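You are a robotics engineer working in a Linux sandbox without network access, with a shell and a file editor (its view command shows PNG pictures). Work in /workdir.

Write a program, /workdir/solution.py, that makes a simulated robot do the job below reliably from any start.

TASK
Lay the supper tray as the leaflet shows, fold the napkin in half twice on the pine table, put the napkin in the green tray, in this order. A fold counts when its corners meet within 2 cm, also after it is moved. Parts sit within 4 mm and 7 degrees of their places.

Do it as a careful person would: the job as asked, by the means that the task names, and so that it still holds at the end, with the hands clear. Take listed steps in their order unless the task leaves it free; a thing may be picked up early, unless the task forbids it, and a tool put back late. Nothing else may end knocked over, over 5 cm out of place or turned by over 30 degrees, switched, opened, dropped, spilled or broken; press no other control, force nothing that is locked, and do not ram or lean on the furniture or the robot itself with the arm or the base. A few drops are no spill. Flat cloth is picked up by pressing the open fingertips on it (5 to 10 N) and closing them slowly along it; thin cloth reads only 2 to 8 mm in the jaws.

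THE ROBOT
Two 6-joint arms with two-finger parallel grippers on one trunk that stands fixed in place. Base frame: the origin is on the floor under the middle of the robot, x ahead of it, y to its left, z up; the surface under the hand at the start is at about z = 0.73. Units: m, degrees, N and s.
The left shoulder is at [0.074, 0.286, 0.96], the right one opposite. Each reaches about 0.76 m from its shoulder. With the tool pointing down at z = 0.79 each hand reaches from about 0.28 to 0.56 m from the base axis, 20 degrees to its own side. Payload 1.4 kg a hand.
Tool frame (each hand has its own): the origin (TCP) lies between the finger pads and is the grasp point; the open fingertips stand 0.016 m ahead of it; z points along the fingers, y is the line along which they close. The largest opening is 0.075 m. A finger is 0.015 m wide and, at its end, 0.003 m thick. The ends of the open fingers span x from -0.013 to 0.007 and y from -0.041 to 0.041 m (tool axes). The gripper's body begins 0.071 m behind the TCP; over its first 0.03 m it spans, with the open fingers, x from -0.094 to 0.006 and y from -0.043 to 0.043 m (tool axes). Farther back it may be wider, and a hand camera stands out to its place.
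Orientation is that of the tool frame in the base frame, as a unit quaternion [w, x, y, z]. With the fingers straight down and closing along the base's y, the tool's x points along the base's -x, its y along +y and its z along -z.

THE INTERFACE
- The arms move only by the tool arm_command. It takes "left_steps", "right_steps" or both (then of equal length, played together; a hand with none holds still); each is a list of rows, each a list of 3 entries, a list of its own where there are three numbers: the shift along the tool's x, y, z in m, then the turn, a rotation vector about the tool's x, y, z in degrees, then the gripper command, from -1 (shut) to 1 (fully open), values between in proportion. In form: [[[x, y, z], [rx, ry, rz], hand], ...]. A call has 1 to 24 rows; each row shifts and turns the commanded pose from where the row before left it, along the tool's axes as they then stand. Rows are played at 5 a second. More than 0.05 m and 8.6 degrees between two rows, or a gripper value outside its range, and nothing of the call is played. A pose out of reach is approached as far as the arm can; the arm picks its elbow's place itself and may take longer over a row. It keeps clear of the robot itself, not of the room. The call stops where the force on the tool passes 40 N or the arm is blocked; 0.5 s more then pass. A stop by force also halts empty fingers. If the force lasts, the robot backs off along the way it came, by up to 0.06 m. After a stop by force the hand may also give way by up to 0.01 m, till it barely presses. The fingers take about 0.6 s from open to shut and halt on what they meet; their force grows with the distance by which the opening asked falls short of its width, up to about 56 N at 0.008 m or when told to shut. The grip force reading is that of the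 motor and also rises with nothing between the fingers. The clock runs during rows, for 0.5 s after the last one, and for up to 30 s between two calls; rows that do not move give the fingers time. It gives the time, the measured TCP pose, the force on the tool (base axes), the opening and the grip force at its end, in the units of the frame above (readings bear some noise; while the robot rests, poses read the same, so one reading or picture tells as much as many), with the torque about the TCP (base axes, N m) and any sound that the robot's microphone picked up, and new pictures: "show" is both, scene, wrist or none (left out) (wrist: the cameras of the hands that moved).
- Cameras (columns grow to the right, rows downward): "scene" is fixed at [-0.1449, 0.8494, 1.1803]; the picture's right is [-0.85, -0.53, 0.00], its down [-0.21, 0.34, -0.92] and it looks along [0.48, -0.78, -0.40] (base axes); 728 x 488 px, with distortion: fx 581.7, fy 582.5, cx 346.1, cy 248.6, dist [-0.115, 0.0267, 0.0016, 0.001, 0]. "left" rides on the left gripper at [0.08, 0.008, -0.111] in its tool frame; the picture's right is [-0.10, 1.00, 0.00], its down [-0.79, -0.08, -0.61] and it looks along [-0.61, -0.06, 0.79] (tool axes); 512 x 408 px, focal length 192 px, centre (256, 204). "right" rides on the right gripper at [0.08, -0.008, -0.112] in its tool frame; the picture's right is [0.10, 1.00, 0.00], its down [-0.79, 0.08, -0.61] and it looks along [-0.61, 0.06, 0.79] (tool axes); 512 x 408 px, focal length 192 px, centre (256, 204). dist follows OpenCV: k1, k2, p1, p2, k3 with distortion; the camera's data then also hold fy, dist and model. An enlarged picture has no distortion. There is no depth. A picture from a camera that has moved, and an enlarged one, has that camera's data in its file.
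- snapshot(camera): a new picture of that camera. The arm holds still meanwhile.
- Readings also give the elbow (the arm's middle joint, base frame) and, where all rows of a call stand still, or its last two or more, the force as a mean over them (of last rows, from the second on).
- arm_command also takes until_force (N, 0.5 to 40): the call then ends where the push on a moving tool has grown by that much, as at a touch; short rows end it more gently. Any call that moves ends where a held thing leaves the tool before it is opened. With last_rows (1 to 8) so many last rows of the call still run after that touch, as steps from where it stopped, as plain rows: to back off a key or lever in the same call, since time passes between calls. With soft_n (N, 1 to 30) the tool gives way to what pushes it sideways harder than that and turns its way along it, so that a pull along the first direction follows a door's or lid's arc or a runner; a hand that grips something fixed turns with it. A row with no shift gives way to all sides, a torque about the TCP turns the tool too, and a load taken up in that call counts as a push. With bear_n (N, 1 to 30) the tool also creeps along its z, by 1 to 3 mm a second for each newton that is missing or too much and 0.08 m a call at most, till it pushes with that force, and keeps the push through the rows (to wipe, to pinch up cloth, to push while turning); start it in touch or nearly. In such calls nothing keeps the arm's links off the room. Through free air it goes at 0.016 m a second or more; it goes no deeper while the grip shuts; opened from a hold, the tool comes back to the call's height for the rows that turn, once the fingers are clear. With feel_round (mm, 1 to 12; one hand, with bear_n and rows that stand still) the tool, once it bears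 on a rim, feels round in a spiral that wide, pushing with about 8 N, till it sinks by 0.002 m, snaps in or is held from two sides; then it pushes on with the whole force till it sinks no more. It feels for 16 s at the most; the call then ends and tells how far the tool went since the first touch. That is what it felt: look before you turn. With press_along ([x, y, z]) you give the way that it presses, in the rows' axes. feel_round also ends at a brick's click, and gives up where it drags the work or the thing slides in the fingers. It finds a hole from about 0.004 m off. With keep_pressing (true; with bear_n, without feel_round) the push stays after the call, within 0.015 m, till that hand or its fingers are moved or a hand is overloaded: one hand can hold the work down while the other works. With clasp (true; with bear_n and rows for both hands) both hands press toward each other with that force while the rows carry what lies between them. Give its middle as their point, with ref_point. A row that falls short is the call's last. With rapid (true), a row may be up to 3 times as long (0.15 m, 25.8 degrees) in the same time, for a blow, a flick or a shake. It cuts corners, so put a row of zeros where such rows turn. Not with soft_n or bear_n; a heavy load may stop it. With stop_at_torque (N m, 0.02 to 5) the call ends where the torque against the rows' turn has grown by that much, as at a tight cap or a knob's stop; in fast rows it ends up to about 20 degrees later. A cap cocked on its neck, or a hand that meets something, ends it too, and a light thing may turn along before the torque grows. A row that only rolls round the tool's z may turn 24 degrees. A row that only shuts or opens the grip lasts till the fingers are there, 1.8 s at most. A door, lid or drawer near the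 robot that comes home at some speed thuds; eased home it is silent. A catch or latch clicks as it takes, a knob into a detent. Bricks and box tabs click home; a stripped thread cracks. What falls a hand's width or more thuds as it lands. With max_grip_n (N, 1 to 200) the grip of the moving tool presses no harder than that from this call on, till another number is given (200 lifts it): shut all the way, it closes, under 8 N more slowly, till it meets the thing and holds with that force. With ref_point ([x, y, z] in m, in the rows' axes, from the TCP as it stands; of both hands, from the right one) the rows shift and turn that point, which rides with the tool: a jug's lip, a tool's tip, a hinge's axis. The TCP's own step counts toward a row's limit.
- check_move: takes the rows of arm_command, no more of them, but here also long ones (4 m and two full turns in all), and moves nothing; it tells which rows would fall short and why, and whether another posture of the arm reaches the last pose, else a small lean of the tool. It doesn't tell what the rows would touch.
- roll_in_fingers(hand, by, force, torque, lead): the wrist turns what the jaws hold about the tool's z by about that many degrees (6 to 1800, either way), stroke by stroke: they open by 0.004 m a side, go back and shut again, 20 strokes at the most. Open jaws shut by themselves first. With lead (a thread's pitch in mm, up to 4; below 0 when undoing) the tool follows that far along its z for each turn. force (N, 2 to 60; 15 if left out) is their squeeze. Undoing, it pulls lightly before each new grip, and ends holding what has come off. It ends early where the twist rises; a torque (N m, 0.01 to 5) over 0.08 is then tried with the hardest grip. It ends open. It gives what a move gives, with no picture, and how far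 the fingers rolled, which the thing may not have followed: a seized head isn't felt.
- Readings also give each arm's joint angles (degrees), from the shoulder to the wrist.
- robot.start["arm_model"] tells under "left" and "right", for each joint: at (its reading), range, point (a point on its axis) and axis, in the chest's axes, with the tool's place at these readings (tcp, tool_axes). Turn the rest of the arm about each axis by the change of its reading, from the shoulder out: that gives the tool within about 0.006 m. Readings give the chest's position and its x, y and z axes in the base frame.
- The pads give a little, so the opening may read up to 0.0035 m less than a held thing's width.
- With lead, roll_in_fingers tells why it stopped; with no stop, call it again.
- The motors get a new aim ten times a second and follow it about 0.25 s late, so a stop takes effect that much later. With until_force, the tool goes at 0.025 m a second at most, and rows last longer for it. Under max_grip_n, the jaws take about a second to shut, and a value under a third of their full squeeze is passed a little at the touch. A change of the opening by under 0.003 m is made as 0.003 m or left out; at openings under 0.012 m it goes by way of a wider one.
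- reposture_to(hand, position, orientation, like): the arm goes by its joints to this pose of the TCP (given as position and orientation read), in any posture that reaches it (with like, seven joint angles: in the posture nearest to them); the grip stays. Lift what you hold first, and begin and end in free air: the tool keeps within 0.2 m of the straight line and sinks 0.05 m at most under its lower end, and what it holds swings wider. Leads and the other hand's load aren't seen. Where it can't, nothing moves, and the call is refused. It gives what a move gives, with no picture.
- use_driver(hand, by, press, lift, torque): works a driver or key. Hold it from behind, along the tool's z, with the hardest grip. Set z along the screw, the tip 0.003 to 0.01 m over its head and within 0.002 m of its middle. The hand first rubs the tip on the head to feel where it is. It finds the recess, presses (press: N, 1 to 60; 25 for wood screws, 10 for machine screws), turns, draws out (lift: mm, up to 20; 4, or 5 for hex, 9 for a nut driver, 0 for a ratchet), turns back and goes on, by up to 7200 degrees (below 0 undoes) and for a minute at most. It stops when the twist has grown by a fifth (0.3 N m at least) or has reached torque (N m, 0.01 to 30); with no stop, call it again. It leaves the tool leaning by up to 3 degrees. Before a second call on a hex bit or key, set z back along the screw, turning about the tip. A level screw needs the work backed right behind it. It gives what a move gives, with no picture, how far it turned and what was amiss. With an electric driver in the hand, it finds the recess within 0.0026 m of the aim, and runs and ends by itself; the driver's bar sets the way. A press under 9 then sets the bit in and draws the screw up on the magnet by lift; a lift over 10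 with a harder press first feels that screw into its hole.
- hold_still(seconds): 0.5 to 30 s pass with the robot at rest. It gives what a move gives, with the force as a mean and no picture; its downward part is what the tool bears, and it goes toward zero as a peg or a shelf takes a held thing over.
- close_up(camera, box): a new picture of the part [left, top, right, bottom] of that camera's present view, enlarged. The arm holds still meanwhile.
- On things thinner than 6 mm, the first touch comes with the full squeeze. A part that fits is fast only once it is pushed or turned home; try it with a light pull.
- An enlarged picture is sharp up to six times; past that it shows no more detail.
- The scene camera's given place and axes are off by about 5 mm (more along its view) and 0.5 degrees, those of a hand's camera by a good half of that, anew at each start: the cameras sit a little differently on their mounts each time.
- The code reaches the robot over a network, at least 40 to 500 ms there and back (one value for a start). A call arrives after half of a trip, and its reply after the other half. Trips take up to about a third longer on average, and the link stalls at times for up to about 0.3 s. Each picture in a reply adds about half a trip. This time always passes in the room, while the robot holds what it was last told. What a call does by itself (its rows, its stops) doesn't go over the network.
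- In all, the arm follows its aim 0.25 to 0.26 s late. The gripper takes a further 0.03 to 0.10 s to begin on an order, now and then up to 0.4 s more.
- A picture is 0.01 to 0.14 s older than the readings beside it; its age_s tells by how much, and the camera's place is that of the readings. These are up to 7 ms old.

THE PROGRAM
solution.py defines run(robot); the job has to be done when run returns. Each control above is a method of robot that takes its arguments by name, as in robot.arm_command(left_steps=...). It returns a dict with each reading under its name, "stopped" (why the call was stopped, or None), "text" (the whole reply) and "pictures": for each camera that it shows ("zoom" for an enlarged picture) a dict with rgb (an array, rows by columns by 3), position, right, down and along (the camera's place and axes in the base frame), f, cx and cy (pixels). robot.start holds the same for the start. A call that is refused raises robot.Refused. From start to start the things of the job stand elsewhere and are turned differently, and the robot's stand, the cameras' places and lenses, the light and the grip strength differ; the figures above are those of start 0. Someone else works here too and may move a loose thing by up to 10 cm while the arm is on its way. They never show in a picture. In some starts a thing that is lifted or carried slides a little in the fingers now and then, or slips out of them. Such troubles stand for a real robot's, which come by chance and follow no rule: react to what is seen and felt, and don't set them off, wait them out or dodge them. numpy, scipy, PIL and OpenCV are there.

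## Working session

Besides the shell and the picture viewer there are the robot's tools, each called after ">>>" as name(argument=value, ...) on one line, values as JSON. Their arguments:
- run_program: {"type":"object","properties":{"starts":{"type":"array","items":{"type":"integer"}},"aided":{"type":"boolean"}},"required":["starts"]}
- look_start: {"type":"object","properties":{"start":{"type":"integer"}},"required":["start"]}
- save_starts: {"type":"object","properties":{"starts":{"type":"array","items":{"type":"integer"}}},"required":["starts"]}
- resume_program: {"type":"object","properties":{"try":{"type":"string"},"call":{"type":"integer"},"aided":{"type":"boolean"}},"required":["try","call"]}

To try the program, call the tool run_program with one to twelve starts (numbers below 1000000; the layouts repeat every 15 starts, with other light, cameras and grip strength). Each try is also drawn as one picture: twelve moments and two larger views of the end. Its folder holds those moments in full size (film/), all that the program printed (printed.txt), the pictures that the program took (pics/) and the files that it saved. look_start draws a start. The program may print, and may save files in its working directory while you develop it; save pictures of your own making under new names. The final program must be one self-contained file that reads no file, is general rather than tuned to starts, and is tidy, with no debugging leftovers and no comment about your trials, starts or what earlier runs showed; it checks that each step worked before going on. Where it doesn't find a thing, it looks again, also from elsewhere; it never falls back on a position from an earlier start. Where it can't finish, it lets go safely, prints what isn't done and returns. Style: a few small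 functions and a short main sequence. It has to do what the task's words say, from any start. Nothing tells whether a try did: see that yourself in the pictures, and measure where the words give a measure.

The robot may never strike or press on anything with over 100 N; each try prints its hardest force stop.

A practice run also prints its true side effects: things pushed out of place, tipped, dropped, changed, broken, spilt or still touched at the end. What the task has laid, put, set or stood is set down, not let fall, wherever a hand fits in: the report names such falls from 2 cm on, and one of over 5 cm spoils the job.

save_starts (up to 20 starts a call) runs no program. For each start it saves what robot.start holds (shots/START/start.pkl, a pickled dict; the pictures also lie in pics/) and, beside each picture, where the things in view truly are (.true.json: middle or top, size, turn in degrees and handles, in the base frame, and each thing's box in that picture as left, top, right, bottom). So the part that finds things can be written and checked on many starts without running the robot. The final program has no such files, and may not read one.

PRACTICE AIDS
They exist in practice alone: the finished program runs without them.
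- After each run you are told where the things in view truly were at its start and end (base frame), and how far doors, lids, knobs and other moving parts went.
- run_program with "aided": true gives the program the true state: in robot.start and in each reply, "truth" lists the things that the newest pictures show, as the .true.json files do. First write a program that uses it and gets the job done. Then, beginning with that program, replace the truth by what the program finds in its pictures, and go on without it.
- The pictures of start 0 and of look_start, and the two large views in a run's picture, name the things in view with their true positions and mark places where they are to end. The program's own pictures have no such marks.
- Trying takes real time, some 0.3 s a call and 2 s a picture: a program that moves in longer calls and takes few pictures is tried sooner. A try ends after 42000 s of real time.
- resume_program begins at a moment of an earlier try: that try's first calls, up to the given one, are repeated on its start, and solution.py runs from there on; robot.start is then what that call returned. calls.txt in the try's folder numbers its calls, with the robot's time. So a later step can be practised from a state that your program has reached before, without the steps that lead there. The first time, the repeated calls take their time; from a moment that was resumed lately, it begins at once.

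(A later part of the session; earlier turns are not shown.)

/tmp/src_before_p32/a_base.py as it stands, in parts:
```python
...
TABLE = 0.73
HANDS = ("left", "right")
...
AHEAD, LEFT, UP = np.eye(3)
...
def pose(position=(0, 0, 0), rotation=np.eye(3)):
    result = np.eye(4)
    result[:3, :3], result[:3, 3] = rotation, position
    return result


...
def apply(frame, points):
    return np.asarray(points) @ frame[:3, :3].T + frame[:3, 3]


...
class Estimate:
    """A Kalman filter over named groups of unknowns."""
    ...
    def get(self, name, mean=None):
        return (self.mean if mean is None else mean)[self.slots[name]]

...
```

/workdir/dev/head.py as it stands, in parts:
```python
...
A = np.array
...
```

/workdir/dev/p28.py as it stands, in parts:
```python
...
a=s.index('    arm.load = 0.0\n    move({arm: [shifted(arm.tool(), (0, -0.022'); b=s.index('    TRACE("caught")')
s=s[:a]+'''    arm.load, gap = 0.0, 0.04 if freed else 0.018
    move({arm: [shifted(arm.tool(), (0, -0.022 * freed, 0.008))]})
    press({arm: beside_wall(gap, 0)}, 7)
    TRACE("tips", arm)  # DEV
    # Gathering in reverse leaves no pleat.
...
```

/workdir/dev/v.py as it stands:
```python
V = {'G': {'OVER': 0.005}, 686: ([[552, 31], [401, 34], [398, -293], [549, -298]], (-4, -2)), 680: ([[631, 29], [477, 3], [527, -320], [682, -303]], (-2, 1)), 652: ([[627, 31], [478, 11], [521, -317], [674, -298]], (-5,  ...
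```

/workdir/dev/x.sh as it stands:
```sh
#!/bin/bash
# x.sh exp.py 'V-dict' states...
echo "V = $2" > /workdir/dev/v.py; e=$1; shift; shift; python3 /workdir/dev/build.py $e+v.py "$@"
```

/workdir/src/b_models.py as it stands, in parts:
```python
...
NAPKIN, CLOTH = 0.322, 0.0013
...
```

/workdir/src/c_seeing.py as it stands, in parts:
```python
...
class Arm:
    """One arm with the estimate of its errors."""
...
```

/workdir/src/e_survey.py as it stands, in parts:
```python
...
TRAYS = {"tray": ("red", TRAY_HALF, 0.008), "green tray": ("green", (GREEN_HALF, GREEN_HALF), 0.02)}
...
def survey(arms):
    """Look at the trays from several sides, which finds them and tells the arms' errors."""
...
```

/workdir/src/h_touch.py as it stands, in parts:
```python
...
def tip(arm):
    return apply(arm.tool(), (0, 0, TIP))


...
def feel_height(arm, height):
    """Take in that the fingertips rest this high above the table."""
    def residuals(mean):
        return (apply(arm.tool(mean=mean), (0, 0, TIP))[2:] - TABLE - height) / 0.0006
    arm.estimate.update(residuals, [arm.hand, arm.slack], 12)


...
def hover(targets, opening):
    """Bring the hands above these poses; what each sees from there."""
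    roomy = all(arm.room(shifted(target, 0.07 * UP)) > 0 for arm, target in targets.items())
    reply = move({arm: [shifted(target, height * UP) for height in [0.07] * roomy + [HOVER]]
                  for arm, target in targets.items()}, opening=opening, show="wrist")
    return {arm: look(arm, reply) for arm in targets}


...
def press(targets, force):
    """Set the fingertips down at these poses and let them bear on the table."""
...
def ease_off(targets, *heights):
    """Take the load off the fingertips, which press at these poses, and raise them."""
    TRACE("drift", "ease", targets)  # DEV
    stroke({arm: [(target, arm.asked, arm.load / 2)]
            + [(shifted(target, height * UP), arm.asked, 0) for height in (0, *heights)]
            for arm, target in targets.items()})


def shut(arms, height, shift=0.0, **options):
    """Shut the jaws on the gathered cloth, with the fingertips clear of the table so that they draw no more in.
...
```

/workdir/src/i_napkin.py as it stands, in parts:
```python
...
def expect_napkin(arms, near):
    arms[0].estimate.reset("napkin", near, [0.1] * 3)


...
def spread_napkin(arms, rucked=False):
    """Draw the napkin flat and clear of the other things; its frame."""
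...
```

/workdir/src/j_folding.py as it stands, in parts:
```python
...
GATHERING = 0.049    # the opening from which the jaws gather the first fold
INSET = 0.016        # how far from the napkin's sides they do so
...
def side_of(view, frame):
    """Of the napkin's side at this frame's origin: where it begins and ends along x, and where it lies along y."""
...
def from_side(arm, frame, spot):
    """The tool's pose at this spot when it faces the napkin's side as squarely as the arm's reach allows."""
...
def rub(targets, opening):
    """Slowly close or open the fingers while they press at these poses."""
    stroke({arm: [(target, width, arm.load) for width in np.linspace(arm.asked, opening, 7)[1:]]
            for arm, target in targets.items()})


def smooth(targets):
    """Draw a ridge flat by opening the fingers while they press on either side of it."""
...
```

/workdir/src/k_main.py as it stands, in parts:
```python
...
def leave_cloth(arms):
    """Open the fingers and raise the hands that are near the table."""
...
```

```bash
cd /workdir/dev; cat > e49.py <<'E'
def pinch_test(r, arms, frame, line, height):
    sides = {arm: frame @ pose((line, arm.side * NAPKIN / 2, 0)) for arm in arms}
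    targets = {arm: from_side(arm, frame, apply(sides[arm], (0, -arm.side * INSET, CLOTH))) for arm in arms}
    for arm, view in hover(targets, GATHERING).items():
        near, far, edge = side_of(view, sides[arm])
        x = far - (NAPKIN / 2 - line) + 0.0015 if line > 0.01 else near + (NAPKIN / 2 + line) - 0.0015 if line < -0.01 else (near + far) / 2
        if abs(x) > 0.015: x = far - (NAPKIN / 2 - line)
        targets[arm] = from_side(arm, frame, apply(sides[arm], (x, edge - arm.side * INSET, CLOTH)))
    C = lambda: (A(r.T['napkin']['own_corners'])[:, :2] @ frame[:2, :2] * 1e3)
    c0 = C()
    press(targets, 9)
    for arm in arms: feel_height(arm, CLOTH)
    rub(targets, 0.018)
    c1 = C()
    ease_off(targets, min(0.005, height), height + 0.002)
    reply = shut(arms, height, show='wrist')
    c3 = C()
    print('PINCH', len(r.log) - 1, 'h %.0f line %.0f' % (height * 1e3, line * 1e3), 'tips', [float(round((tip(a)[2] - TABLE) * 1e3, 1)) for a in arms], 'o', [round(a.opening * 1e3, 1) for a in arms], 'top %.0f' % (r.T['napkin']['top_z'] * 1e3 - 730), 'g', np.round(c1 - c0)[:, 0], 's', np.round(c3 - c1).ravel())
    smooth(targets)
def main(r):
    estimate = Estimate(); arms = [Arm(r, hand, estimate) for hand in HANDS]; r.arms = arms
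    survey(arms)
    expect_napkin(arms, sum(estimate.get(name)[:3] for name in TRAYS) / 2 + 0.12 * AHEAD)
    frame = spread_napkin(arms)
    k = int(abs(r.start['left_position'][0]) * 1e4 + abs(r.start['right_position'][1]) * 1e4)
    for i, line in enumerate((0, 0.0604, -0.0604)):
        try:
            pinch_test(r, arms, frame, line, V[(k + i) % len(V)])
        except Failed as e:
            print('PINCH failed', e); leave_cloth(arms)
E
./x.sh e49.py "[0.005, 0.009, 0.0125]"
```

```text
2131 lines
```

>>> run_program(starts=[731,734,348,389,406,658,735,740,742,732,743,733], aided=true)

```text
start 731: the program ran to its end; ended at 129 s after 48 calls; force stops 0; side effects: none; picture: runs/136_start731/film.png
truly, at the start (base frame, m): rice bowl middle [0.57, -0.18, 0.757], turned -69.0 degrees; relish dish middle [0.514, -0.416, 0.743], turned 4.0 degrees; tea cup middle [0.516, -0.33, 0.759], turned -162.0 degrees; long chopstick middle [0.223, 0.01, 0.747], turned 101.0 degrees; long chopstick middle [0.26, 0.017, 0.747], turned 101.0 degrees; napkin middle [0.452, 0.048, 0.73], its own corners [[0.608, -0.129, 0.731], [0.627, 0.193, 0.731], [0.305, 0.218, 0.731], [0.286, -0.104, 0.731]], 100% lying open; pine table top [0.548, -0.01, 0.73], turned 90.0 degrees; basket top [0.296, 0.334, 0.735], turned -92.0 degrees; chopstick stand middle [0.242, 0.013, 0.736], turned -79.0 degrees; supper tray middle [0.283, -0.285, 0.742], turned -90.0 degrees; green tray middle [0.296, 0.334, 0.745], turned -92.0 degrees
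truly, at the end (base frame, m): rice bowl middle [0.57, -0.18, 0.757], turned -69.0 degrees; relish dish middle [0.514, -0.416, 0.743], turned 4.0 degrees; tea cup middle [0.516, -0.33, 0.759], turned -162.0 degrees; long chopstick middle [0.223, 0.01, 0.747], turned 101.0 degrees; long chopstick middle [0.26, 0.017, 0.747], turned 101.0 degrees; napkin middle [0.446, 0.048, 0.732], its own corners [[0.595, -0.121, 0.731], [0.596, 0.202, 0.731], [0.306, 0.208, 0.731], [0.297, -0.107, 0.731]], 94% lying open; pine table top [0.548, -0.01, 0.73], turned 90.0 degrees; basket top [0.296, 0.334, 0.735], turned -92.0 degrees; green tray middle [0.296, 0.334, 0.745], turned -92.0 degrees; chopstick stand middle [0.242, 0.013, 0.736], turned -79.0 degrees; supper tray middle [0.283, -0.285, 0.742], turned -90.0 degrees; supper tray leaflet middle [0.816, -0.092, 0.863], turned -92.0 degrees

start 734: the program ran to its end; ended at 137 s after 53 calls; force stops 0; side effects: none; picture: runs/136_start734/film.png
truly, at the start (base frame, m): rice bowl middle [0.632, -0.486, 0.757], turned 58.0 degrees; relish dish middle [0.623, -0.267, 0.743], turned 57.0 degrees; tea cup middle [0.487, -0.494, 0.759], turned -146.0 degrees; long chopstick middle [0.266, -0.039, 0.747], turned 115.0 degrees; long chopstick middle [0.301, -0.023, 0.747], turned 115.0 degrees; napkin middle [0.518, -0.054, 0.731], its own corners [[0.684, -0.222, 0.731], [0.684, 0.1, 0.731], [0.365, 0.099, 0.753], [0.362, -0.216, 0.731]], 100% lying open; pine table top [0.598, -0.11, 0.73], turned 90.0 degrees; basket top [0.373, 0.207, 0.735], turned -82.0 degrees; chopstick stand middle [0.284, -0.031, 0.736], turned -65.0 degrees; supper tray middle [0.333, -0.385, 0.742], turned -90.0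 degrees; green tray middle [0.373, 0.207, 0.745], turned -82.0 degrees
truly, at the end (base frame, m): rice bowl middle [0.632, -0.486, 0.757], turned 58.0 degrees; relish dish middle [0.623, -0.267, 0.743], turned 57.0 degrees; long chopstick middle [0.266, -0.039, 0.747], turned 115.0 degrees; long chopstick middle [0.301, -0.023, 0.747], turned 115.0 degrees; napkin middle [0.53, -0.074, 0.732], its own corners [[0.674, -0.247, 0.731], [0.688, 0.075, 0.732], [0.385, 0.088, 0.731], [0.383, -0.228, 0.731]], 95% lying open; pine table top [0.598, -0.11, 0.73], turned 90.0 degrees; basket top [0.373, 0.207, 0.735], turned -82.0 degrees; green tray middle [0.373, 0.207, 0.745], turned -82.0 degrees; chopstick stand middle [0.284, -0.031, 0.736], turned -65.0 degrees; supper tray middle [0.333, -0.385, 0.742], turned -90.0 degrees; supper tray leaflet middle [0.845, -0.208, 0.863], turned -87.0 degrees

start 348: the program ran to its end; ended at 114 s after 47 calls; force stops 0; side effects: none; picture: runs/136_start348/film.png
truly, at the start (base frame, m): rice bowl middle [0.502, -0.192, 0.757], turned 67.0 degrees; relish dish middle [0.44, -0.312, 0.743], turned 60.0 degrees; tea cup middle [0.56, -0.415, 0.759], turned -74.0 degrees; long chopstick middle [0.233, 0.084, 0.747], turned 101.0 degrees; long chopstick middle [0.271, 0.092, 0.747], turned 101.0 degrees; napkin middle [0.417, 0.042, 0.732], its own corners [[0.544, -0.157, 0.731], [0.61, 0.159, 0.731], [0.3, 0.223, 0.751], [0.233, -0.076, 0.731]], 100% lying open; pine table top [0.548, -0.01, 0.73], turned 90.0 degrees; basket top [0.363, 0.327, 0.735], turned -92.0 degrees; chopstick stand middle [0.252, 0.088, 0.736], turned -79.0 degrees; supper tray middle [0.283, -0.285, 0.742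], turned -90.0 degrees; green tray middle [0.363, 0.327, 0.745], turned -92.0 degrees; supper tray leaflet middle [0.8, -0.145, 0.863], turned -81.0 degrees
truly, at the end (base frame, m): rice bowl middle [0.502, -0.192, 0.757], turned 67.0 degrees; relish dish middle [0.44, -0.312, 0.743], turned 60.0 degrees; tea cup middle [0.56, -0.415, 0.759], turned -74.0 degrees; long chopstick middle [0.233, 0.084, 0.747], turned 101.0 degrees; long chopstick middle [0.271, 0.092, 0.747], turned 101.0 degrees; napkin middle [0.455, 0.041, 0.732], its own corners [[0.608, -0.125, 0.731], [0.603, 0.195, 0.732], [0.314, 0.199, 0.731], [0.31, -0.115, 0.731]], 94% lying open; pine table top [0.548, -0.01, 0.73], turned 90.0 degrees; basket top [0.363, 0.327, 0.735], turned -92.0 degrees; green tray middle [0.363, 0.327, 0.745], turned -92.0 degrees; chopstick stand middle [0.252, 0.088, 0.736], turned -79.0 degrees; supper tray middle [0.283, -0.285, 0.742], turned -90.0 degrees; supper tray leaflet middle [0.8, -0.145, 0.863], turned -81.0 degrees

start 389: the program ran to its end; ended at 124 s after 54 calls; force stops 0; side effects: none; picture: runs/136_start389/film.png
truly, at the start (base frame, m): rice bowl middle [0.632, -0.486, 0.757], turned 58.0 degrees; relish dish middle [0.623, -0.267, 0.743], turned 57.0 degrees; tea cup middle [0.487, -0.494, 0.759], turned -146.0 degrees; long chopstick middle [0.266, -0.039, 0.747], turned 115.0 degrees; long chopstick middle [0.301, -0.023, 0.747], turned 115.0 degrees; napkin middle [0.518, -0.054, 0.731], its own corners [[0.684, -0.222, 0.731], [0.684, 0.1, 0.731], [0.365, 0.099, 0.753], [0.362, -0.216, 0.731]], 100% lying open; pine table top [0.598, -0.11, 0.73], turned 90.0 degrees; basket top [0.373,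 0.207, 0.735], turned -82.0 degrees; chopstick stand middle [0.284, -0.031, 0.736], turned -65.0 degrees; supper tray middle [0.333, -0.385, 0.742], turned -90.0 degrees; green tray middle [0.373, 0.207, 0.745], turned -82.0 degrees
truly, at the end (base frame, m): rice bowl middle [0.632, -0.486, 0.757], turned 58.0 degrees; relish dish middle [0.623, -0.267, 0.743], turned 57.0 degrees; tea cup middle [0.487, -0.494, 0.759], turned -146.0 degrees; long chopstick middle [0.266, -0.039, 0.747], turned 115.0 degrees; long chopstick middle [0.301, -0.023, 0.747], turned 115.0 degrees; napkin middle [0.521, -0.072, 0.732], its own corners [[0.661, -0.245, 0.731], [0.674, 0.078, 0.731], [0.383, 0.091, 0.731], [0.372, -0.226, 0.731]], 93% lying open; pine table top [0.598, -0.11, 0.73], turned 90.0 degrees; basket top [0.373, 0.207, 0.735], turned -82.0 degrees; green tray middle [0.373, 0.207, 0.745], turned -82.0 degrees; supper tray middle [0.333, -0.385, 0.742], turned -90.0 degrees; chopstick stand middle [0.284, -0.031, 0.736], turned -65.0 degrees; supper tray leaflet middle [0.845, -0.208, 0.863], turned -87.0 degrees

start 406: the program ran to its end; ended at 142 s after 48 calls; force stops 0; side effects: none; picture: runs/136_start406/film.png
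truly, at the start (base frame, m): rice bowl middle [0.477, -0.196, 0.757], turned 130.0 degrees; relish dish middle [0.606, -0.365, 0.743], turned -120.0 degrees; tea cup middle [0.466, -0.363, 0.759], turned 29.0 degrees; long chopstick middle [0.221, 0.05, 0.747], turned 74.0 degrees; long chopstick middle [0.257, 0.04, 0.747], turned 74.0 degrees; napkin middle [0.42, 0.042, 0.734], its own corners [[0.575, -0.134, 0.731], [0.593, 0.187, 0.731], [0.283, 0.211, 0.759], [0.253, -0.107, 0.731]], 100% lying open; pine table top [0.548, -0.01, 0.73], turned 90.0 degrees; basket top [0.294, 0.297, 0.735], turned -102.0 degrees; chopstick stand middle [0.239, 0.045, 0.736], turned -106.0 degrees; supper tray middle [0.283, -0.285, 0.742], turned -90.0 degrees; green tray middle [0.294, 0.297, 0.745], turned -102.0 degrees
truly, at the end (base frame, m): rice bowl middle [0.473, -0.204, 0.757], turned 136.0 degrees; relish dish middle [0.606, -0.365, 0.743], turned -120.0 degrees; tea cup middle [0.466, -0.363, 0.759], turned 29.0 degrees; long chopstick middle [0.221, 0.05, 0.747], turned 74.0 degrees; long chopstick middle [0.257, 0.04, 0.747], turned 74.0 degrees; napkin middle [0.527, 0.004, 0.732], its own corners [[0.699, -0.139, 0.731], [0.653, 0.177, 0.732], [0.362, 0.137, 0.731], [0.41, -0.173, 0.731]], 94% lying open; pine table top [0.548, -0.01, 0.73], turned 90.0 degrees; basket top [0.294, 0.297, 0.735], turned -102.0 degrees; green tray middle [0.294, 0.297, 0.745], turned -102.0 degrees; chopstick stand middle [0.239, 0.045, 0.736], turned -106.0 degrees; supper tray middle [0.283, -0.285, 0.742], turned -90.0 degrees; supper tray leaflet middle [0.806, -0.113, 0.863], turned -83.0 degrees

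start 658: the program ran to its end; ended at 129 s after 48 calls; force stops 0; side effects: none; picture: runs/136_start658/film.png
truly, at the start (base frame, m): rice bowl middle [0.527, -0.175, 0.757], turned 95.0 degrees; relish dish middle [0.569, -0.304, 0.743], turned 71.0 degrees; tea cup middle [0.519, -0.417, 0.759], turned -30.0 degrees; long chopstick middle [0.225, 0.083, 0.747], turned 114.0 degrees; long chopstick middle [0.26, 0.098, 0.747], turned 114.0 degrees; napkin middle [0.453, 0.034, 0.731], its own corners [[0.646, -0.102, 0.731], [0.589, 0.216, 0.731], [0.271, 0.164, 0.731], [0.328, -0.147, 0.741]], 100% lying open; pine table top [0.548, -0.01, 0.73], turned 90.0 degrees; basket top [0.353, 0.321, 0.735], turned -91.0 degrees; chopstick stand middle [0.242, 0.091, 0.736], turned -66.0 degrees; supper tray middle [0.283, -0.285, 0.742], turned -90.0 degrees; green tray middle [0.353, 0.321, 0.745], turned -91.0 degrees
truly, at the end (base frame, m): rice bowl middle [0.522, -0.182, 0.757], turned 106.0 degrees; tea cup middle [0.519, -0.417, 0.759], turned -30.0 degrees; long chopstick middle [0.225, 0.083, 0.747], turned 114.0 degrees; long chopstick middle [0.26, 0.098, 0.747], turned 114.0 degrees; napkin middle [0.463, 0.034, 0.732], its own corners [[0.626, -0.123, 0.731], [0.6, 0.196, 0.731], [0.312, 0.185, 0.731], [0.323, -0.132, 0.731]], 95% lying open; pine table top [0.548, -0.01, 0.73], turned 90.0 degrees; basket top [0.353, 0.321, 0.735], turned -91.0 degrees; green tray middle [0.353, 0.321, 0.745], turned -91.0 degrees; chopstick stand middle [0.242, 0.091, 0.736], turned -66.0 degrees; supper tray middle [0.283, -0.285, 0.742], turned -90.0 degrees; supper tray leaflet middle [0.79, -0.188, 0.863], turned -101.0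 degrees

start 735: the program ran to its end; ended at 116 s after 48 calls; force stops 0; side effects: none; picture: runs/136_start735/film.png
truly, at the start (base frame, m): rice bowl middle [0.555, -0.229, 0.757], turned 175.0 degrees; relish dish middle [0.62, -0.396, 0.743], turned 120.0 degrees; tea cup middle [0.498, -0.352, 0.759], turned 41.0 degrees; long chopstick middle [0.271, 0.068, 0.747], turned 75.0 degrees; long chopstick middle [0.308, 0.058, 0.747], turned 75.0 degrees; napkin middle [0.53, 0.02, 0.73], its own corners [[0.693, -0.151, 0.731], [0.698, 0.172, 0.731], [0.376, 0.184, 0.731], [0.37, -0.138, 0.731]], 100% lying open; pine table top [0.598, -0.01, 0.73], turned 90.0 degrees; basket top [0.486, 0.309, 0.735], turned -77.0 degrees; supper tray middle [0.333, -0.285, 0.742], turned -90.0 degrees; chopstick stand middle [0.29, 0.063, 0.736], turned -105.0 degrees; green tray middle [0.486, 0.309, 0.745], turned -77.0 degrees
truly, at the end (base frame, m): rice bowl middle [0.554, -0.23, 0.757], turned 180.0 degrees; relish dish middle [0.62, -0.396, 0.743], turned 120.0 degrees; tea cup middle [0.498, -0.352, 0.759], turned 41.0 degrees; long chopstick middle [0.271, 0.068, 0.747], turned 75.0 degrees; long chopstick middle [0.308, 0.058, 0.747], turned 75.0 degrees; napkin middle [0.528, 0.017, 0.731], its own corners [[0.694, -0.139, 0.731], [0.663, 0.182, 0.731], [0.372, 0.167, 0.731], [0.394, -0.147, 0.731]], 94% lying open; pine table top [0.598, -0.01, 0.73], turned 90.0 degrees; basket top [0.486, 0.309, 0.735], turned -77.0 degrees; green tray middle [0.486, 0.309, 0.745], turned -77.0 degrees; chopstick stand middle [0.29, 0.063, 0.736], turned -105.0 degrees; supper tray middle [0.333, -0.285, 0.742], turned -90.0 degrees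; supper tray leaflet middle [0.827, -0.09, 0.863], turned -89.0 degrees

start 740: the program ran to its end; ended at 87 s after 30 calls; force stops 0; side effects: none; picture: runs/136_start740/film.png
truly, at the start (base frame, m): rice bowl middle [0.551, -0.182, 0.757], turned -3.0 degrees; relish dish middle [0.693, -0.255, 0.743], turned -23.0 degrees; tea cup middle [0.689, -0.398, 0.759], turned 164.0 degrees; long chopstick middle [0.317, 0.026, 0.747], turned 75.0 degrees; long chopstick middle [0.354, 0.016, 0.747], turned 75.0 degrees; napkin middle [0.565, 0.021, 0.73], its own corners [[0.734, -0.143, 0.731], [0.727, 0.179, 0.731], [0.404, 0.177, 0.731], [0.412, -0.144, 0.731]], 100% lying open; pine table top [0.648, -0.01, 0.73], turned 90.0 degrees; basket top [0.406, 0.296, 0.735], turned -75.0 degrees; chopstick stand middle [0.335, 0.021, 0.736], turned -105.0 degrees; supper tray middle [0.383, -0.285, 0.742], turned -90.0 degrees; green tray middle [0.406, 0.296, 0.745], turned -75.0 degrees
truly, at the end (base frame, m): rice bowl middle [0.551, -0.186, 0.757], turned -1.0 degrees; relish dish middle [0.693, -0.255, 0.743], turned -23.0 degrees; tea cup middle [0.689, -0.398, 0.759], turned 164.0 degrees; long chopstick middle [0.317, 0.026, 0.747], turned 75.0 degrees; long chopstick middle [0.354, 0.016, 0.747], turned 75.0 degrees; napkin middle [0.557, 0.022, 0.731], its own corners [[0.72, -0.138, 0.731], [0.703, 0.185, 0.731], [0.406, 0.171, 0.731], [0.419, -0.143, 0.731]], 95% lying open; pine table top [0.648, -0.01, 0.73], turned 90.0 degrees; basket top [0.406, 0.296, 0.735], turned -75.0 degrees; green tray middle [0.406, 0.296, 0.745], turned -75.0 degrees; supper tray middle [0.383, -0.285, 0.742], turned -90.0 degrees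; chopstick stand middle [0.335, 0.021, 0.736], turned -105.0 degrees; mailer leaflet middle [0.627, 0.205, 0.498], turned -90.0 degrees; supper tray leaflet middle [0.897, -0.178, 0.863], turned -81.0 degrees

start 742: the program ran to its end; ended at 159 s after 49 calls; force stops 0; side effects: none; picture: runs/136_start742/film.png
truly, at the start (base frame, m): rice bowl middle [0.62, -0.2, 0.757], turned -170.0 degrees; relish dish middle [0.544, -0.357, 0.743], turned 109.0 degrees; tea cup middle [0.695, -0.385, 0.759], turned 22.0 degrees; long chopstick middle [0.29, 0.008, 0.747], turned 87.0 degrees; long chopstick middle [0.328, 0.005, 0.747], turned 87.0 degrees; napkin middle [0.507, 0.036, 0.731], its own corners [[0.673, -0.132, 0.731], [0.672, 0.191, 0.731], [0.351, 0.195, 0.735], [0.35, -0.124, 0.731]], 100% lying open; pine table top [0.648, -0.01, 0.73], turned 90.0 degrees; basket top [0.482, 0.301, 0.735], turned -89.0 degrees; supper tray middle [0.383, -0.285, 0.742], turned -90.0 degrees; chopstick stand middle [0.309, 0.006, 0.736], turned -93.0 degrees; green tray middle [0.482, 0.301, 0.745], turned -89.0 degrees
truly, at the end (base frame, m): rice bowl middle [0.62, -0.2, 0.757], turned -170.0 degrees; relish dish middle [0.544, -0.357, 0.743], turned 109.0 degrees; tea cup middle [0.695, -0.385, 0.759], turned 22.0 degrees; long chopstick middle [0.29, 0.008, 0.747], turned 87.0 degrees; long chopstick middle [0.328, 0.005, 0.747], turned 87.0 degrees; napkin middle [0.504, 0.02, 0.732], its own corners [[0.657, -0.143, 0.731], [0.645, 0.177, 0.732], [0.365, 0.177, 0.731], [0.359, -0.139, 0.731]], 91% lying open; pine table top [0.648, -0.01, 0.73], turned 90.0 degrees; basket top [0.482, 0.301, 0.735], turned -89.0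 degrees; green tray middle [0.482, 0.301, 0.745], turned -89.0 degrees; supper tray middle [0.383, -0.285, 0.742], turned -90.0 degrees; chopstick stand middle [0.309, 0.006, 0.736], turned -93.0 degrees; supper tray leaflet middle [0.9, -0.092, 0.863], turned -88.0 degrees

start 732: the program ran to its end; ended at 125 s after 47 calls; force stops 0; side effects: none; picture: runs/136_start732/film.png
truly, at the start (base frame, m): rice bowl middle [0.494, -0.279, 0.757], turned 98.0 degrees; relish dish middle [0.625, -0.339, 0.743], turned -23.0 degrees; tea cup middle [0.429, -0.463, 0.759], turned -127.0 degrees; long chopstick middle [0.204, -0.093, 0.747], turned 101.0 degrees; long chopstick middle [0.241, -0.086, 0.747], turned 101.0 degrees; napkin middle [0.46, -0.044, 0.733], its own corners [[0.608, -0.227, 0.731], [0.638, 0.094, 0.731], [0.33, 0.125, 0.761], [0.288, -0.188, 0.731]], 100% lying open; pine table top [0.548, -0.11, 0.73], turned 90.0 degrees; basket top [0.413, 0.203, 0.735], turned -70.0 degrees; chopstick stand middle [0.222, -0.09, 0.736], turned -79.0 degrees; supper tray middle [0.283, -0.385, 0.742], turned -90.0 degrees; green tray middle [0.413, 0.203, 0.745], turned -70.0 degrees
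truly, at the end (base frame, m): rice bowl middle [0.427, -0.294, 0.766], turned 39.0 degrees; relish dish middle [0.625, -0.339, 0.743], turned -23.0 degrees; long chopstick middle [0.204, -0.093, 0.747], turned 101.0 degrees; long chopstick middle [0.241, -0.086, 0.747], turned 101.0 degrees; napkin middle [0.537, -0.098, 0.732], its own corners [[0.7, -0.249, 0.731], [0.665, 0.07, 0.731], [0.386, 0.052, 0.731], [0.402, -0.265, 0.731]], 94% lying open; pine table top [0.548, -0.11, 0.73], turned 90.0 degrees; basket top [0.413, 0.203, 0.735], turned -70.0 degrees; green tray middle [0.413, 0.203, 0.745], turned -70.0 degrees; supper tray middle [0.283, -0.385, 0.742], turned -90.0 degrees; chopstick stand middle [0.222, -0.09, 0.736], turned -79.0 degrees; supper tray leaflet middle [0.811, -0.219, 0.863], turned -85.0 degrees

start 743: the program ran to its end; ended at 116 s after 47 calls; force stops 0; side effects: none; picture: runs/136_start743/film.png
truly, at the start (base frame, m): rice bowl middle [0.533, -0.195, 0.757], turned -135.0 degrees; relish dish middle [0.445, -0.322, 0.743], turned 145.0 degrees; tea cup middle [0.55, -0.338, 0.759], turned -26.0 degrees; long chopstick middle [0.235, 0.055, 0.747], turned 88.0 degrees; long chopstick middle [0.273, 0.053, 0.747], turned 88.0 degrees; napkin middle [0.487, 0.024, 0.731], its own corners [[0.653, -0.145, 0.731], [0.654, 0.178, 0.731], [0.331, 0.186, 0.731], [0.33, -0.137, 0.731]], 100% lying open; pine table top [0.548, -0.01, 0.73], turned 90.0 degrees; basket top [0.354, 0.319, 0.735], turned -100.0 degrees; chopstick stand middle [0.254, 0.054, 0.736], turned -92.0 degrees; supper tray middle [0.283, -0.285, 0.742], turned -90.0 degrees; green tray middle [0.354, 0.319, 0.745], turned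 -100.0 degrees
truly, at the end (base frame, m): rice bowl middle [0.533, -0.195, 0.757], turned -135.0 degrees; relish dish middle [0.445, -0.322, 0.743], turned 145.0 degrees; tea cup middle [0.55, -0.338, 0.759], turned -26.0 degrees; long chopstick middle [0.235, 0.055, 0.747], turned 88.0 degrees; long chopstick middle [0.273, 0.053, 0.747], turned 88.0 degrees; napkin middle [0.459, 0.02, 0.732], its own corners [[0.621, -0.139, 0.731], [0.598, 0.183, 0.731], [0.306, 0.171, 0.731], [0.321, -0.144, 0.731]], 94% lying open; pine table top [0.548, -0.01, 0.73], turned 90.0 degrees; basket top [0.354, 0.319, 0.735], turned -100.0 degrees; green tray middle [0.354, 0.319, 0.745], turned -100.0 degrees; chopstick stand middle [0.254, 0.054, 0.736], turned -92.0 degrees; supper tray middle [0.283, -0.285, 0.742], turned -90.0 degrees; supper tray leaflet middle [0.761, -0.09, 0.863], turned -81.0 degrees

start 733: the program ran to its end; ended at 128 s after 47 calls; force stops 0; side effects: none; picture: runs/136_start733/film.png
truly, at the start (base frame, m): rice bowl middle [0.527, -0.175, 0.757], turned 95.0 degrees; relish dish middle [0.569, -0.304, 0.743], turned 71.0 degrees; tea cup middle [0.519, -0.417, 0.759], turned -30.0 degrees; long chopstick middle [0.225, 0.083, 0.747], turned 114.0 degrees; long chopstick middle [0.26, 0.098, 0.747], turned 114.0 degrees; napkin middle [0.453, 0.034, 0.731], its own corners [[0.646, -0.102, 0.731], [0.589, 0.216, 0.731], [0.271, 0.164, 0.731], [0.328, -0.147, 0.741]], 100% lying open; pine table top [0.548, -0.01, 0.73], turned 90.0 degrees; basket top [0.353, 0.321, 0.735], turned -91.0 degrees; chopstick stand middle [0.242, 0.091, 0.736], turned -66.0 degrees; supper tray middle [0.283, -0.285,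 0.742], turned -90.0 degrees; green tray middle [0.353, 0.321, 0.745], turned -91.0 degrees
truly, at the end (base frame, m): rice bowl middle [0.523, -0.183, 0.757], turned 101.0 degrees; long chopstick middle [0.225, 0.083, 0.747], turned 114.0 degrees; long chopstick middle [0.26, 0.098, 0.747], turned 114.0 degrees; napkin middle [0.465, 0.033, 0.731], its own corners [[0.634, -0.119, 0.731], [0.595, 0.202, 0.732], [0.314, 0.182, 0.731], [0.33, -0.136, 0.731]], 94% lying open; pine table top [0.548, -0.01, 0.73], turned 90.0 degrees; basket top [0.353, 0.321, 0.735], turned -91.0 degrees; green tray middle [0.353, 0.321, 0.745], turned -91.0 degrees; chopstick stand middle [0.242, 0.091, 0.736], turned -66.0 degrees; supper tray middle [0.283, -0.285, 0.742], turned -90.0 degrees; supper tray leaflet middle [0.79, -0.188, 0.863], turned -101.0 degrees
```

```bash
cd /workdir; ls runs | tail -15; grep PINCH runs/136_*/out.txt | head -60; cat dev/e49.py
```

```text
135_start734
135_start739
135_start741
136_start348
136_start389
136_start406
136_start658
136_start731
136_start732
136_start733
136_start734
136_start735
136_start740
136_start742
136_start743
runs/136_start348/out.txt:PINCH 18 h 5 line 0 tips [4.0, 5.2] o [2.1, 1.8] top 17 g [-15. -15.  12.  15.] s [-3. -0. -3. -0.  3.  1.  3.  1.]
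runs/136_start348/out.txt:PINCH 30 h 9 line 60 tips [11.7, 11.5] o [1.8, 1.8] top 18 g [-18. -17.   1.   3.] s [-6. -1. -6. -3.  0.  0.  0. -1.]
runs/136_start348/out.txt:PINCH 42 h 12 line -60 tips [15.3, 12.6] o [1.8, 1.8] top 18 g [ 0.  0. 13. 15.] s [ 0.  0.  0.  0.  9. -1.  1.  4.]
runs/136_start389/out.txt:PINCH 25 h 12 line 0 tips [18.4, 15.9] o [1.3, 1.8] top 17 g [-17. -16.  15.  11.] s [-10.  -1.  -2.  -1.   0.  -1.   3.  -1.]
runs/136_start389/out.txt:PINCH 37 h 5 line 60 tips [5.5, 7.1] o [1.8, 1.8] top 19 g [-19. -18.   1.   0.] s [-3. -2.  3. -2.  5.  4. -1.  2.]
runs/136_start389/out.txt:PINCH 49 h 9 line -60 tips [10.9, 10.0] o [1.8, 1.8] top 18 g [ 0.  0. 16. 14.] s [ 0.  0.  0.  0. -1. -1.  5.  1.]
runs/136_start406/out.txt:PINCH 18 h 5 line 0 tips [4.5, 7.9] o [2.0, 1.8] top 16 g [-18. -16.  13.  15.] s [ 1. -1. -1. -1.  2. -2. 10. -2.]
runs/136_start406/out.txt:PINCH 30 h 9 line 60 tips [13.8, 8.2] o [1.8, 1.8] top 19 g [-20. -19.   4.  11.] s [-3. -3. -1. -5.  1. -8. 24. -9.]
runs/136_start406/out.txt:PINCH 43 h 12 line -60 tips [14.5, 13.6] o [1.8, 1.5] top 22 g [ 0.  0. 15. 14.] s [ 0.  0.  0.  0.  8. -1. -2.  6.]
runs/136_start658/out.txt:PINCH 19 h 9 line 0 tips [10.3, 11.7] o [1.7, 1.5] top 19 g [-16. -13.  15.  15.] s [-10.  -2.  -6.  -1.  -2.   0.   0.   0.]
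runs/136_start658/out.txt:PINCH 31 h 12 line 60 tips [15.7, 14.7] o [1.7, 0.0] top 18 g [-18. -18.  -0.   6.] s [ 8.  7. -5. -2.  0.  0.  0.  0.]
runs/136_start658/out.txt:PINCH 43 h 5 line -60 tips [6.2, 6.1] o [1.9, 1.9] top 18 g [ 0.  0. 12. 16.] s [-2. -2.  0.  0.  8.  2. -1.  3.]
runs/136_start731/out.txt:PINCH 19 h 12 line 0 tips [13.5, 14.9] o [1.7, 1.7] top 19 g [-16. -17.  11.  15.] s [-6. -1.  0. -2.  7.  1.  4.  2.]
runs/136_start731/out.txt:PINCH 31 h 5 line 60 tips [6.4, 6.7] o [1.7, 1.7] top 18 g [-17. -18.   3.  -0.] s [-5. -1. -5. -1.  1.  0.  0. -1.]
runs/136_start731/out.txt:PINCH 43 h 9 line -60 tips [11.4, 10.3] o [1.7, 1.7] top 18 g [ 0.  0. 14. 14.] s [ 0.  0.  0.  0.  6. -1.  2.  4.]
runs/136_start732/out.txt:PINCH failed a stroke was stopped: stopped in row 6 (right hand): the held thing left the tool; the commanded pose is now the measured one
runs/136_start732/out.txt:PINCH 30 h 5 line 60 tips [6.4, 4.9] o [1.8, 1.8] top 17 g [-21. -15.  -4.  17.] s [  5.   3.  -8.  -1.   0. -10.  18.  -8.]
runs/136_start732/out.txt:PINCH 42 h 9 line -60 tips [11.2, 9.8] o [1.8, 1.8] top 20 g [ 0.  0. 12. 16.] s [0. 0. 0. 0. 8. 2. 3. 4.]
runs/136_start733/out.txt:PINCH 19 h 9 line 0 tips [11.2, 9.2] o [1.6, 1.9] top 17 g [-14. -14.  15.  19.] s [-6. -3. -3. -2.  0.  0.  0.  0.]
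runs/136_start733/out.txt:PINCH 31 h 12 line 60 tips [13.8, 19.5] o [0.0, 0.0] top 16 g [-18. -14.  -0.   9.] s [ 1.  1.  1. -0.  1. -0.  0.  0.]
runs/136_start733/out.txt:PINCH 42 h 5 line -60 tips [6.2, 5.4] o [1.9, 1.9] top 18 g [ 0.  1. 11. 17.] s [-1. -1. -0. -1.  9.  4. -3.  4.]
runs/136_start734/out.txt:PINCH 25 h 5 line 0 tips [6.9, 6.6] o [1.8, 1.8] top 19 g [-16. -17.  14.  14.] s [-2. -0.  0. -1.  1. -2.  7. -2.]
runs/136_start734/out.txt:PINCH 36 h 9 line 60 tips [16.7, 10.6] o [1.6, 1.6] top 20 g [-20. -20.   4.  -1.] s [-4. -2.  6. -3.  8.  3. -0.  4.]
runs/136_start734/out.txt:PINCH 48 h 12 line -60 tips [14.9, 13.3] o [1.6, 1.6] top 18 g [ 0.  0. 15. 17.] s [ 0.  0.  0.  0.  0. -2.  4.  4.]
runs/136_start735/out.txt:PINCH 18 h 5 line 0 tips [5.2, 4.3] o [1.9, 1.9] top 17 g [-16. -14.  12.  16.] s [ 2.  4. -8.  4. -1. -4.  9.  0.]
runs/136_start735/out.txt:PINCH 30 h 9 line 60 tips [9.8, 10.8] o [1.5, 0.0] top 16 g [  2. -17.   1.   0.] s [ 4.  6. -6. -3.  0.  0. -1. -0.]
runs/136_start735/out.txt:PINCH 43 h 12 line -60 tips [13.0, 19.8] o [1.5, 0.0] top 18 g [ 2.  0. 12. 11.] s [-1.  1.  1.  0.  2.  1. -1. -0.]
runs/136_start740/out.txt:PINCH 12 h 5 line 0 tips [4.5, 7.9] o [1.8, 1.8] top 17 g [-16. -15.  14.  16.] s [  4.   6. -10.   6.  -2.  -4.  12.  -2.]
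runs/136_start740/out.txt:PINCH failed the napkin is out of reach
runs/136_start740/out.txt:PINCH 25 h 12 line -60 tips [16.2, 16.3] o [1.8, 1.4] top 18 g [ 0. -1. 11. 15.] s [-5. -2.  1. -2. 11. -0. -1.  3.]
runs/136_start742/out.txt:PINCH 19 h 5 line 0 tips [5.9, 4.8] o [1.8, 1.8] top 17 g [-19. -15.  15.  16.] s [-1.  1. -3.  1.  0. -1.  5. -2.]
runs/136_start742/out.txt:PINCH 32 h 9 line 60 tips [11.0, 9.2] o [1.8, 1.8] top 18 g [-18. -18.   0.  10.] s [-2. -0. -4. -1.  0.  0.  0.  0.]
runs/136_start742/out.txt:PINCH 44 h 12 line -60 tips [12.3, 15.5] o [1.6, 1.6] top 16 g [-1. -0. 15. 16.] s [ 0.  0.  0.  0.  5.  1. -0.  3.]
runs/136_start743/out.txt:PINCH 19 h 5 line 0 tips [5.3, 6.5] o [1.7, 1.7] top 17 g [-17. -15.  15.  16.] s [-4.  1. -8.  1. -1. -1.  4. -2.]
runs/136_start743/out.txt:PINCH 31 h 9 line 60 tips [12.2, 9.7] o [1.7, 1.7] top 17 g [-16. -19.   1.  15.] s [-9. -2. -3. -3.  0.  0.  0.  0.]
runs/136_start743/out.txt:PINCH 42 h 12 line -60 tips [11.3, 13.7] o [1.7, 1.7] top 17 g [-1.  1. 13. 18.] s [0. 0. 0. 0. 4. 1. 2. 1.]
def pinch_test(r, arms, frame, line, height):
    sides = {arm: frame @ pose((line, arm.side * NAPKIN / 2, 0)) for arm in arms}
    targets = {arm: from_side(arm, frame, apply(sides[arm], (0, -arm.side * INSET, CLOTH))) for arm in arms}
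    for arm, view in hover(targets, GATHERING).items():
        near, far, edge = side_of(view, sides[arm])
        x = far - (NAPKIN / 2 - line) + 0.0015 if line > 0.01 else near + (NAPKIN / 2 + line) - 0.0015 if line < -0.01 else (near + far) / 2
        if abs(x) > 0.015: x = far - (NAPKIN / 2 - line)
        targets[arm] = from_side(arm, frame, apply(sides[arm], (x, edge - arm.side * INSET, CLOTH)))
    C = lambda: (A(r.T['napkin']['own_corners'])[:, :2] @ frame[:2, :2] * 1e3)
    c0 = C()
    press(targets, 9)
    for arm in arms: feel_height(arm, CLOTH)
    rub(targets, 0.018)
    c1 = C()
    ease_off(targets, min(0.005, height), height + 0.002)
    reply = shut(arms, height, show='wrist')
    c3 = C()
    print('PINCH', len(r.log) - 1, 'h %.0f line %.0f' % (height * 1e3, line * 1e3), 'tips', [float(round((tip(a)[2] - TABLE) * 1e3, 1)) for a in arms], 'o', [round(a.opening * 1e3, 1) for a in arms], 'top %.0f' % (r.T['napkin']['top_z'] * 1e3 - 730), 'g', np.round(c1 - c0)[:, 0], 's', np.round(c3 - c1).ravel())
    smooth(targets)
def main(r):
    estimate = Estimate(); arms = [Arm(r, hand, estimate) for hand in HANDS]; r.arms = arms
    survey(arms)
    expect_napkin(arms, sum(estimate.get(name)[:3] for name in TRAYS) / 2 + 0.12 * AHEAD)
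    frame = spread_napkin(arms)
    k = int(abs(r.start['left_position'][0]) * 1e4 + abs(r.start['right_position'][1]) * 1e4)
    for i, line in enumerate((0, 0.0604, -0.0604)):
        try:
            pinch_test(r, arms, frame, line, V[(k + i) % len(V)])
        except Failed as e:
            print('PINCH failed', e); leave_cloth(arms)
```

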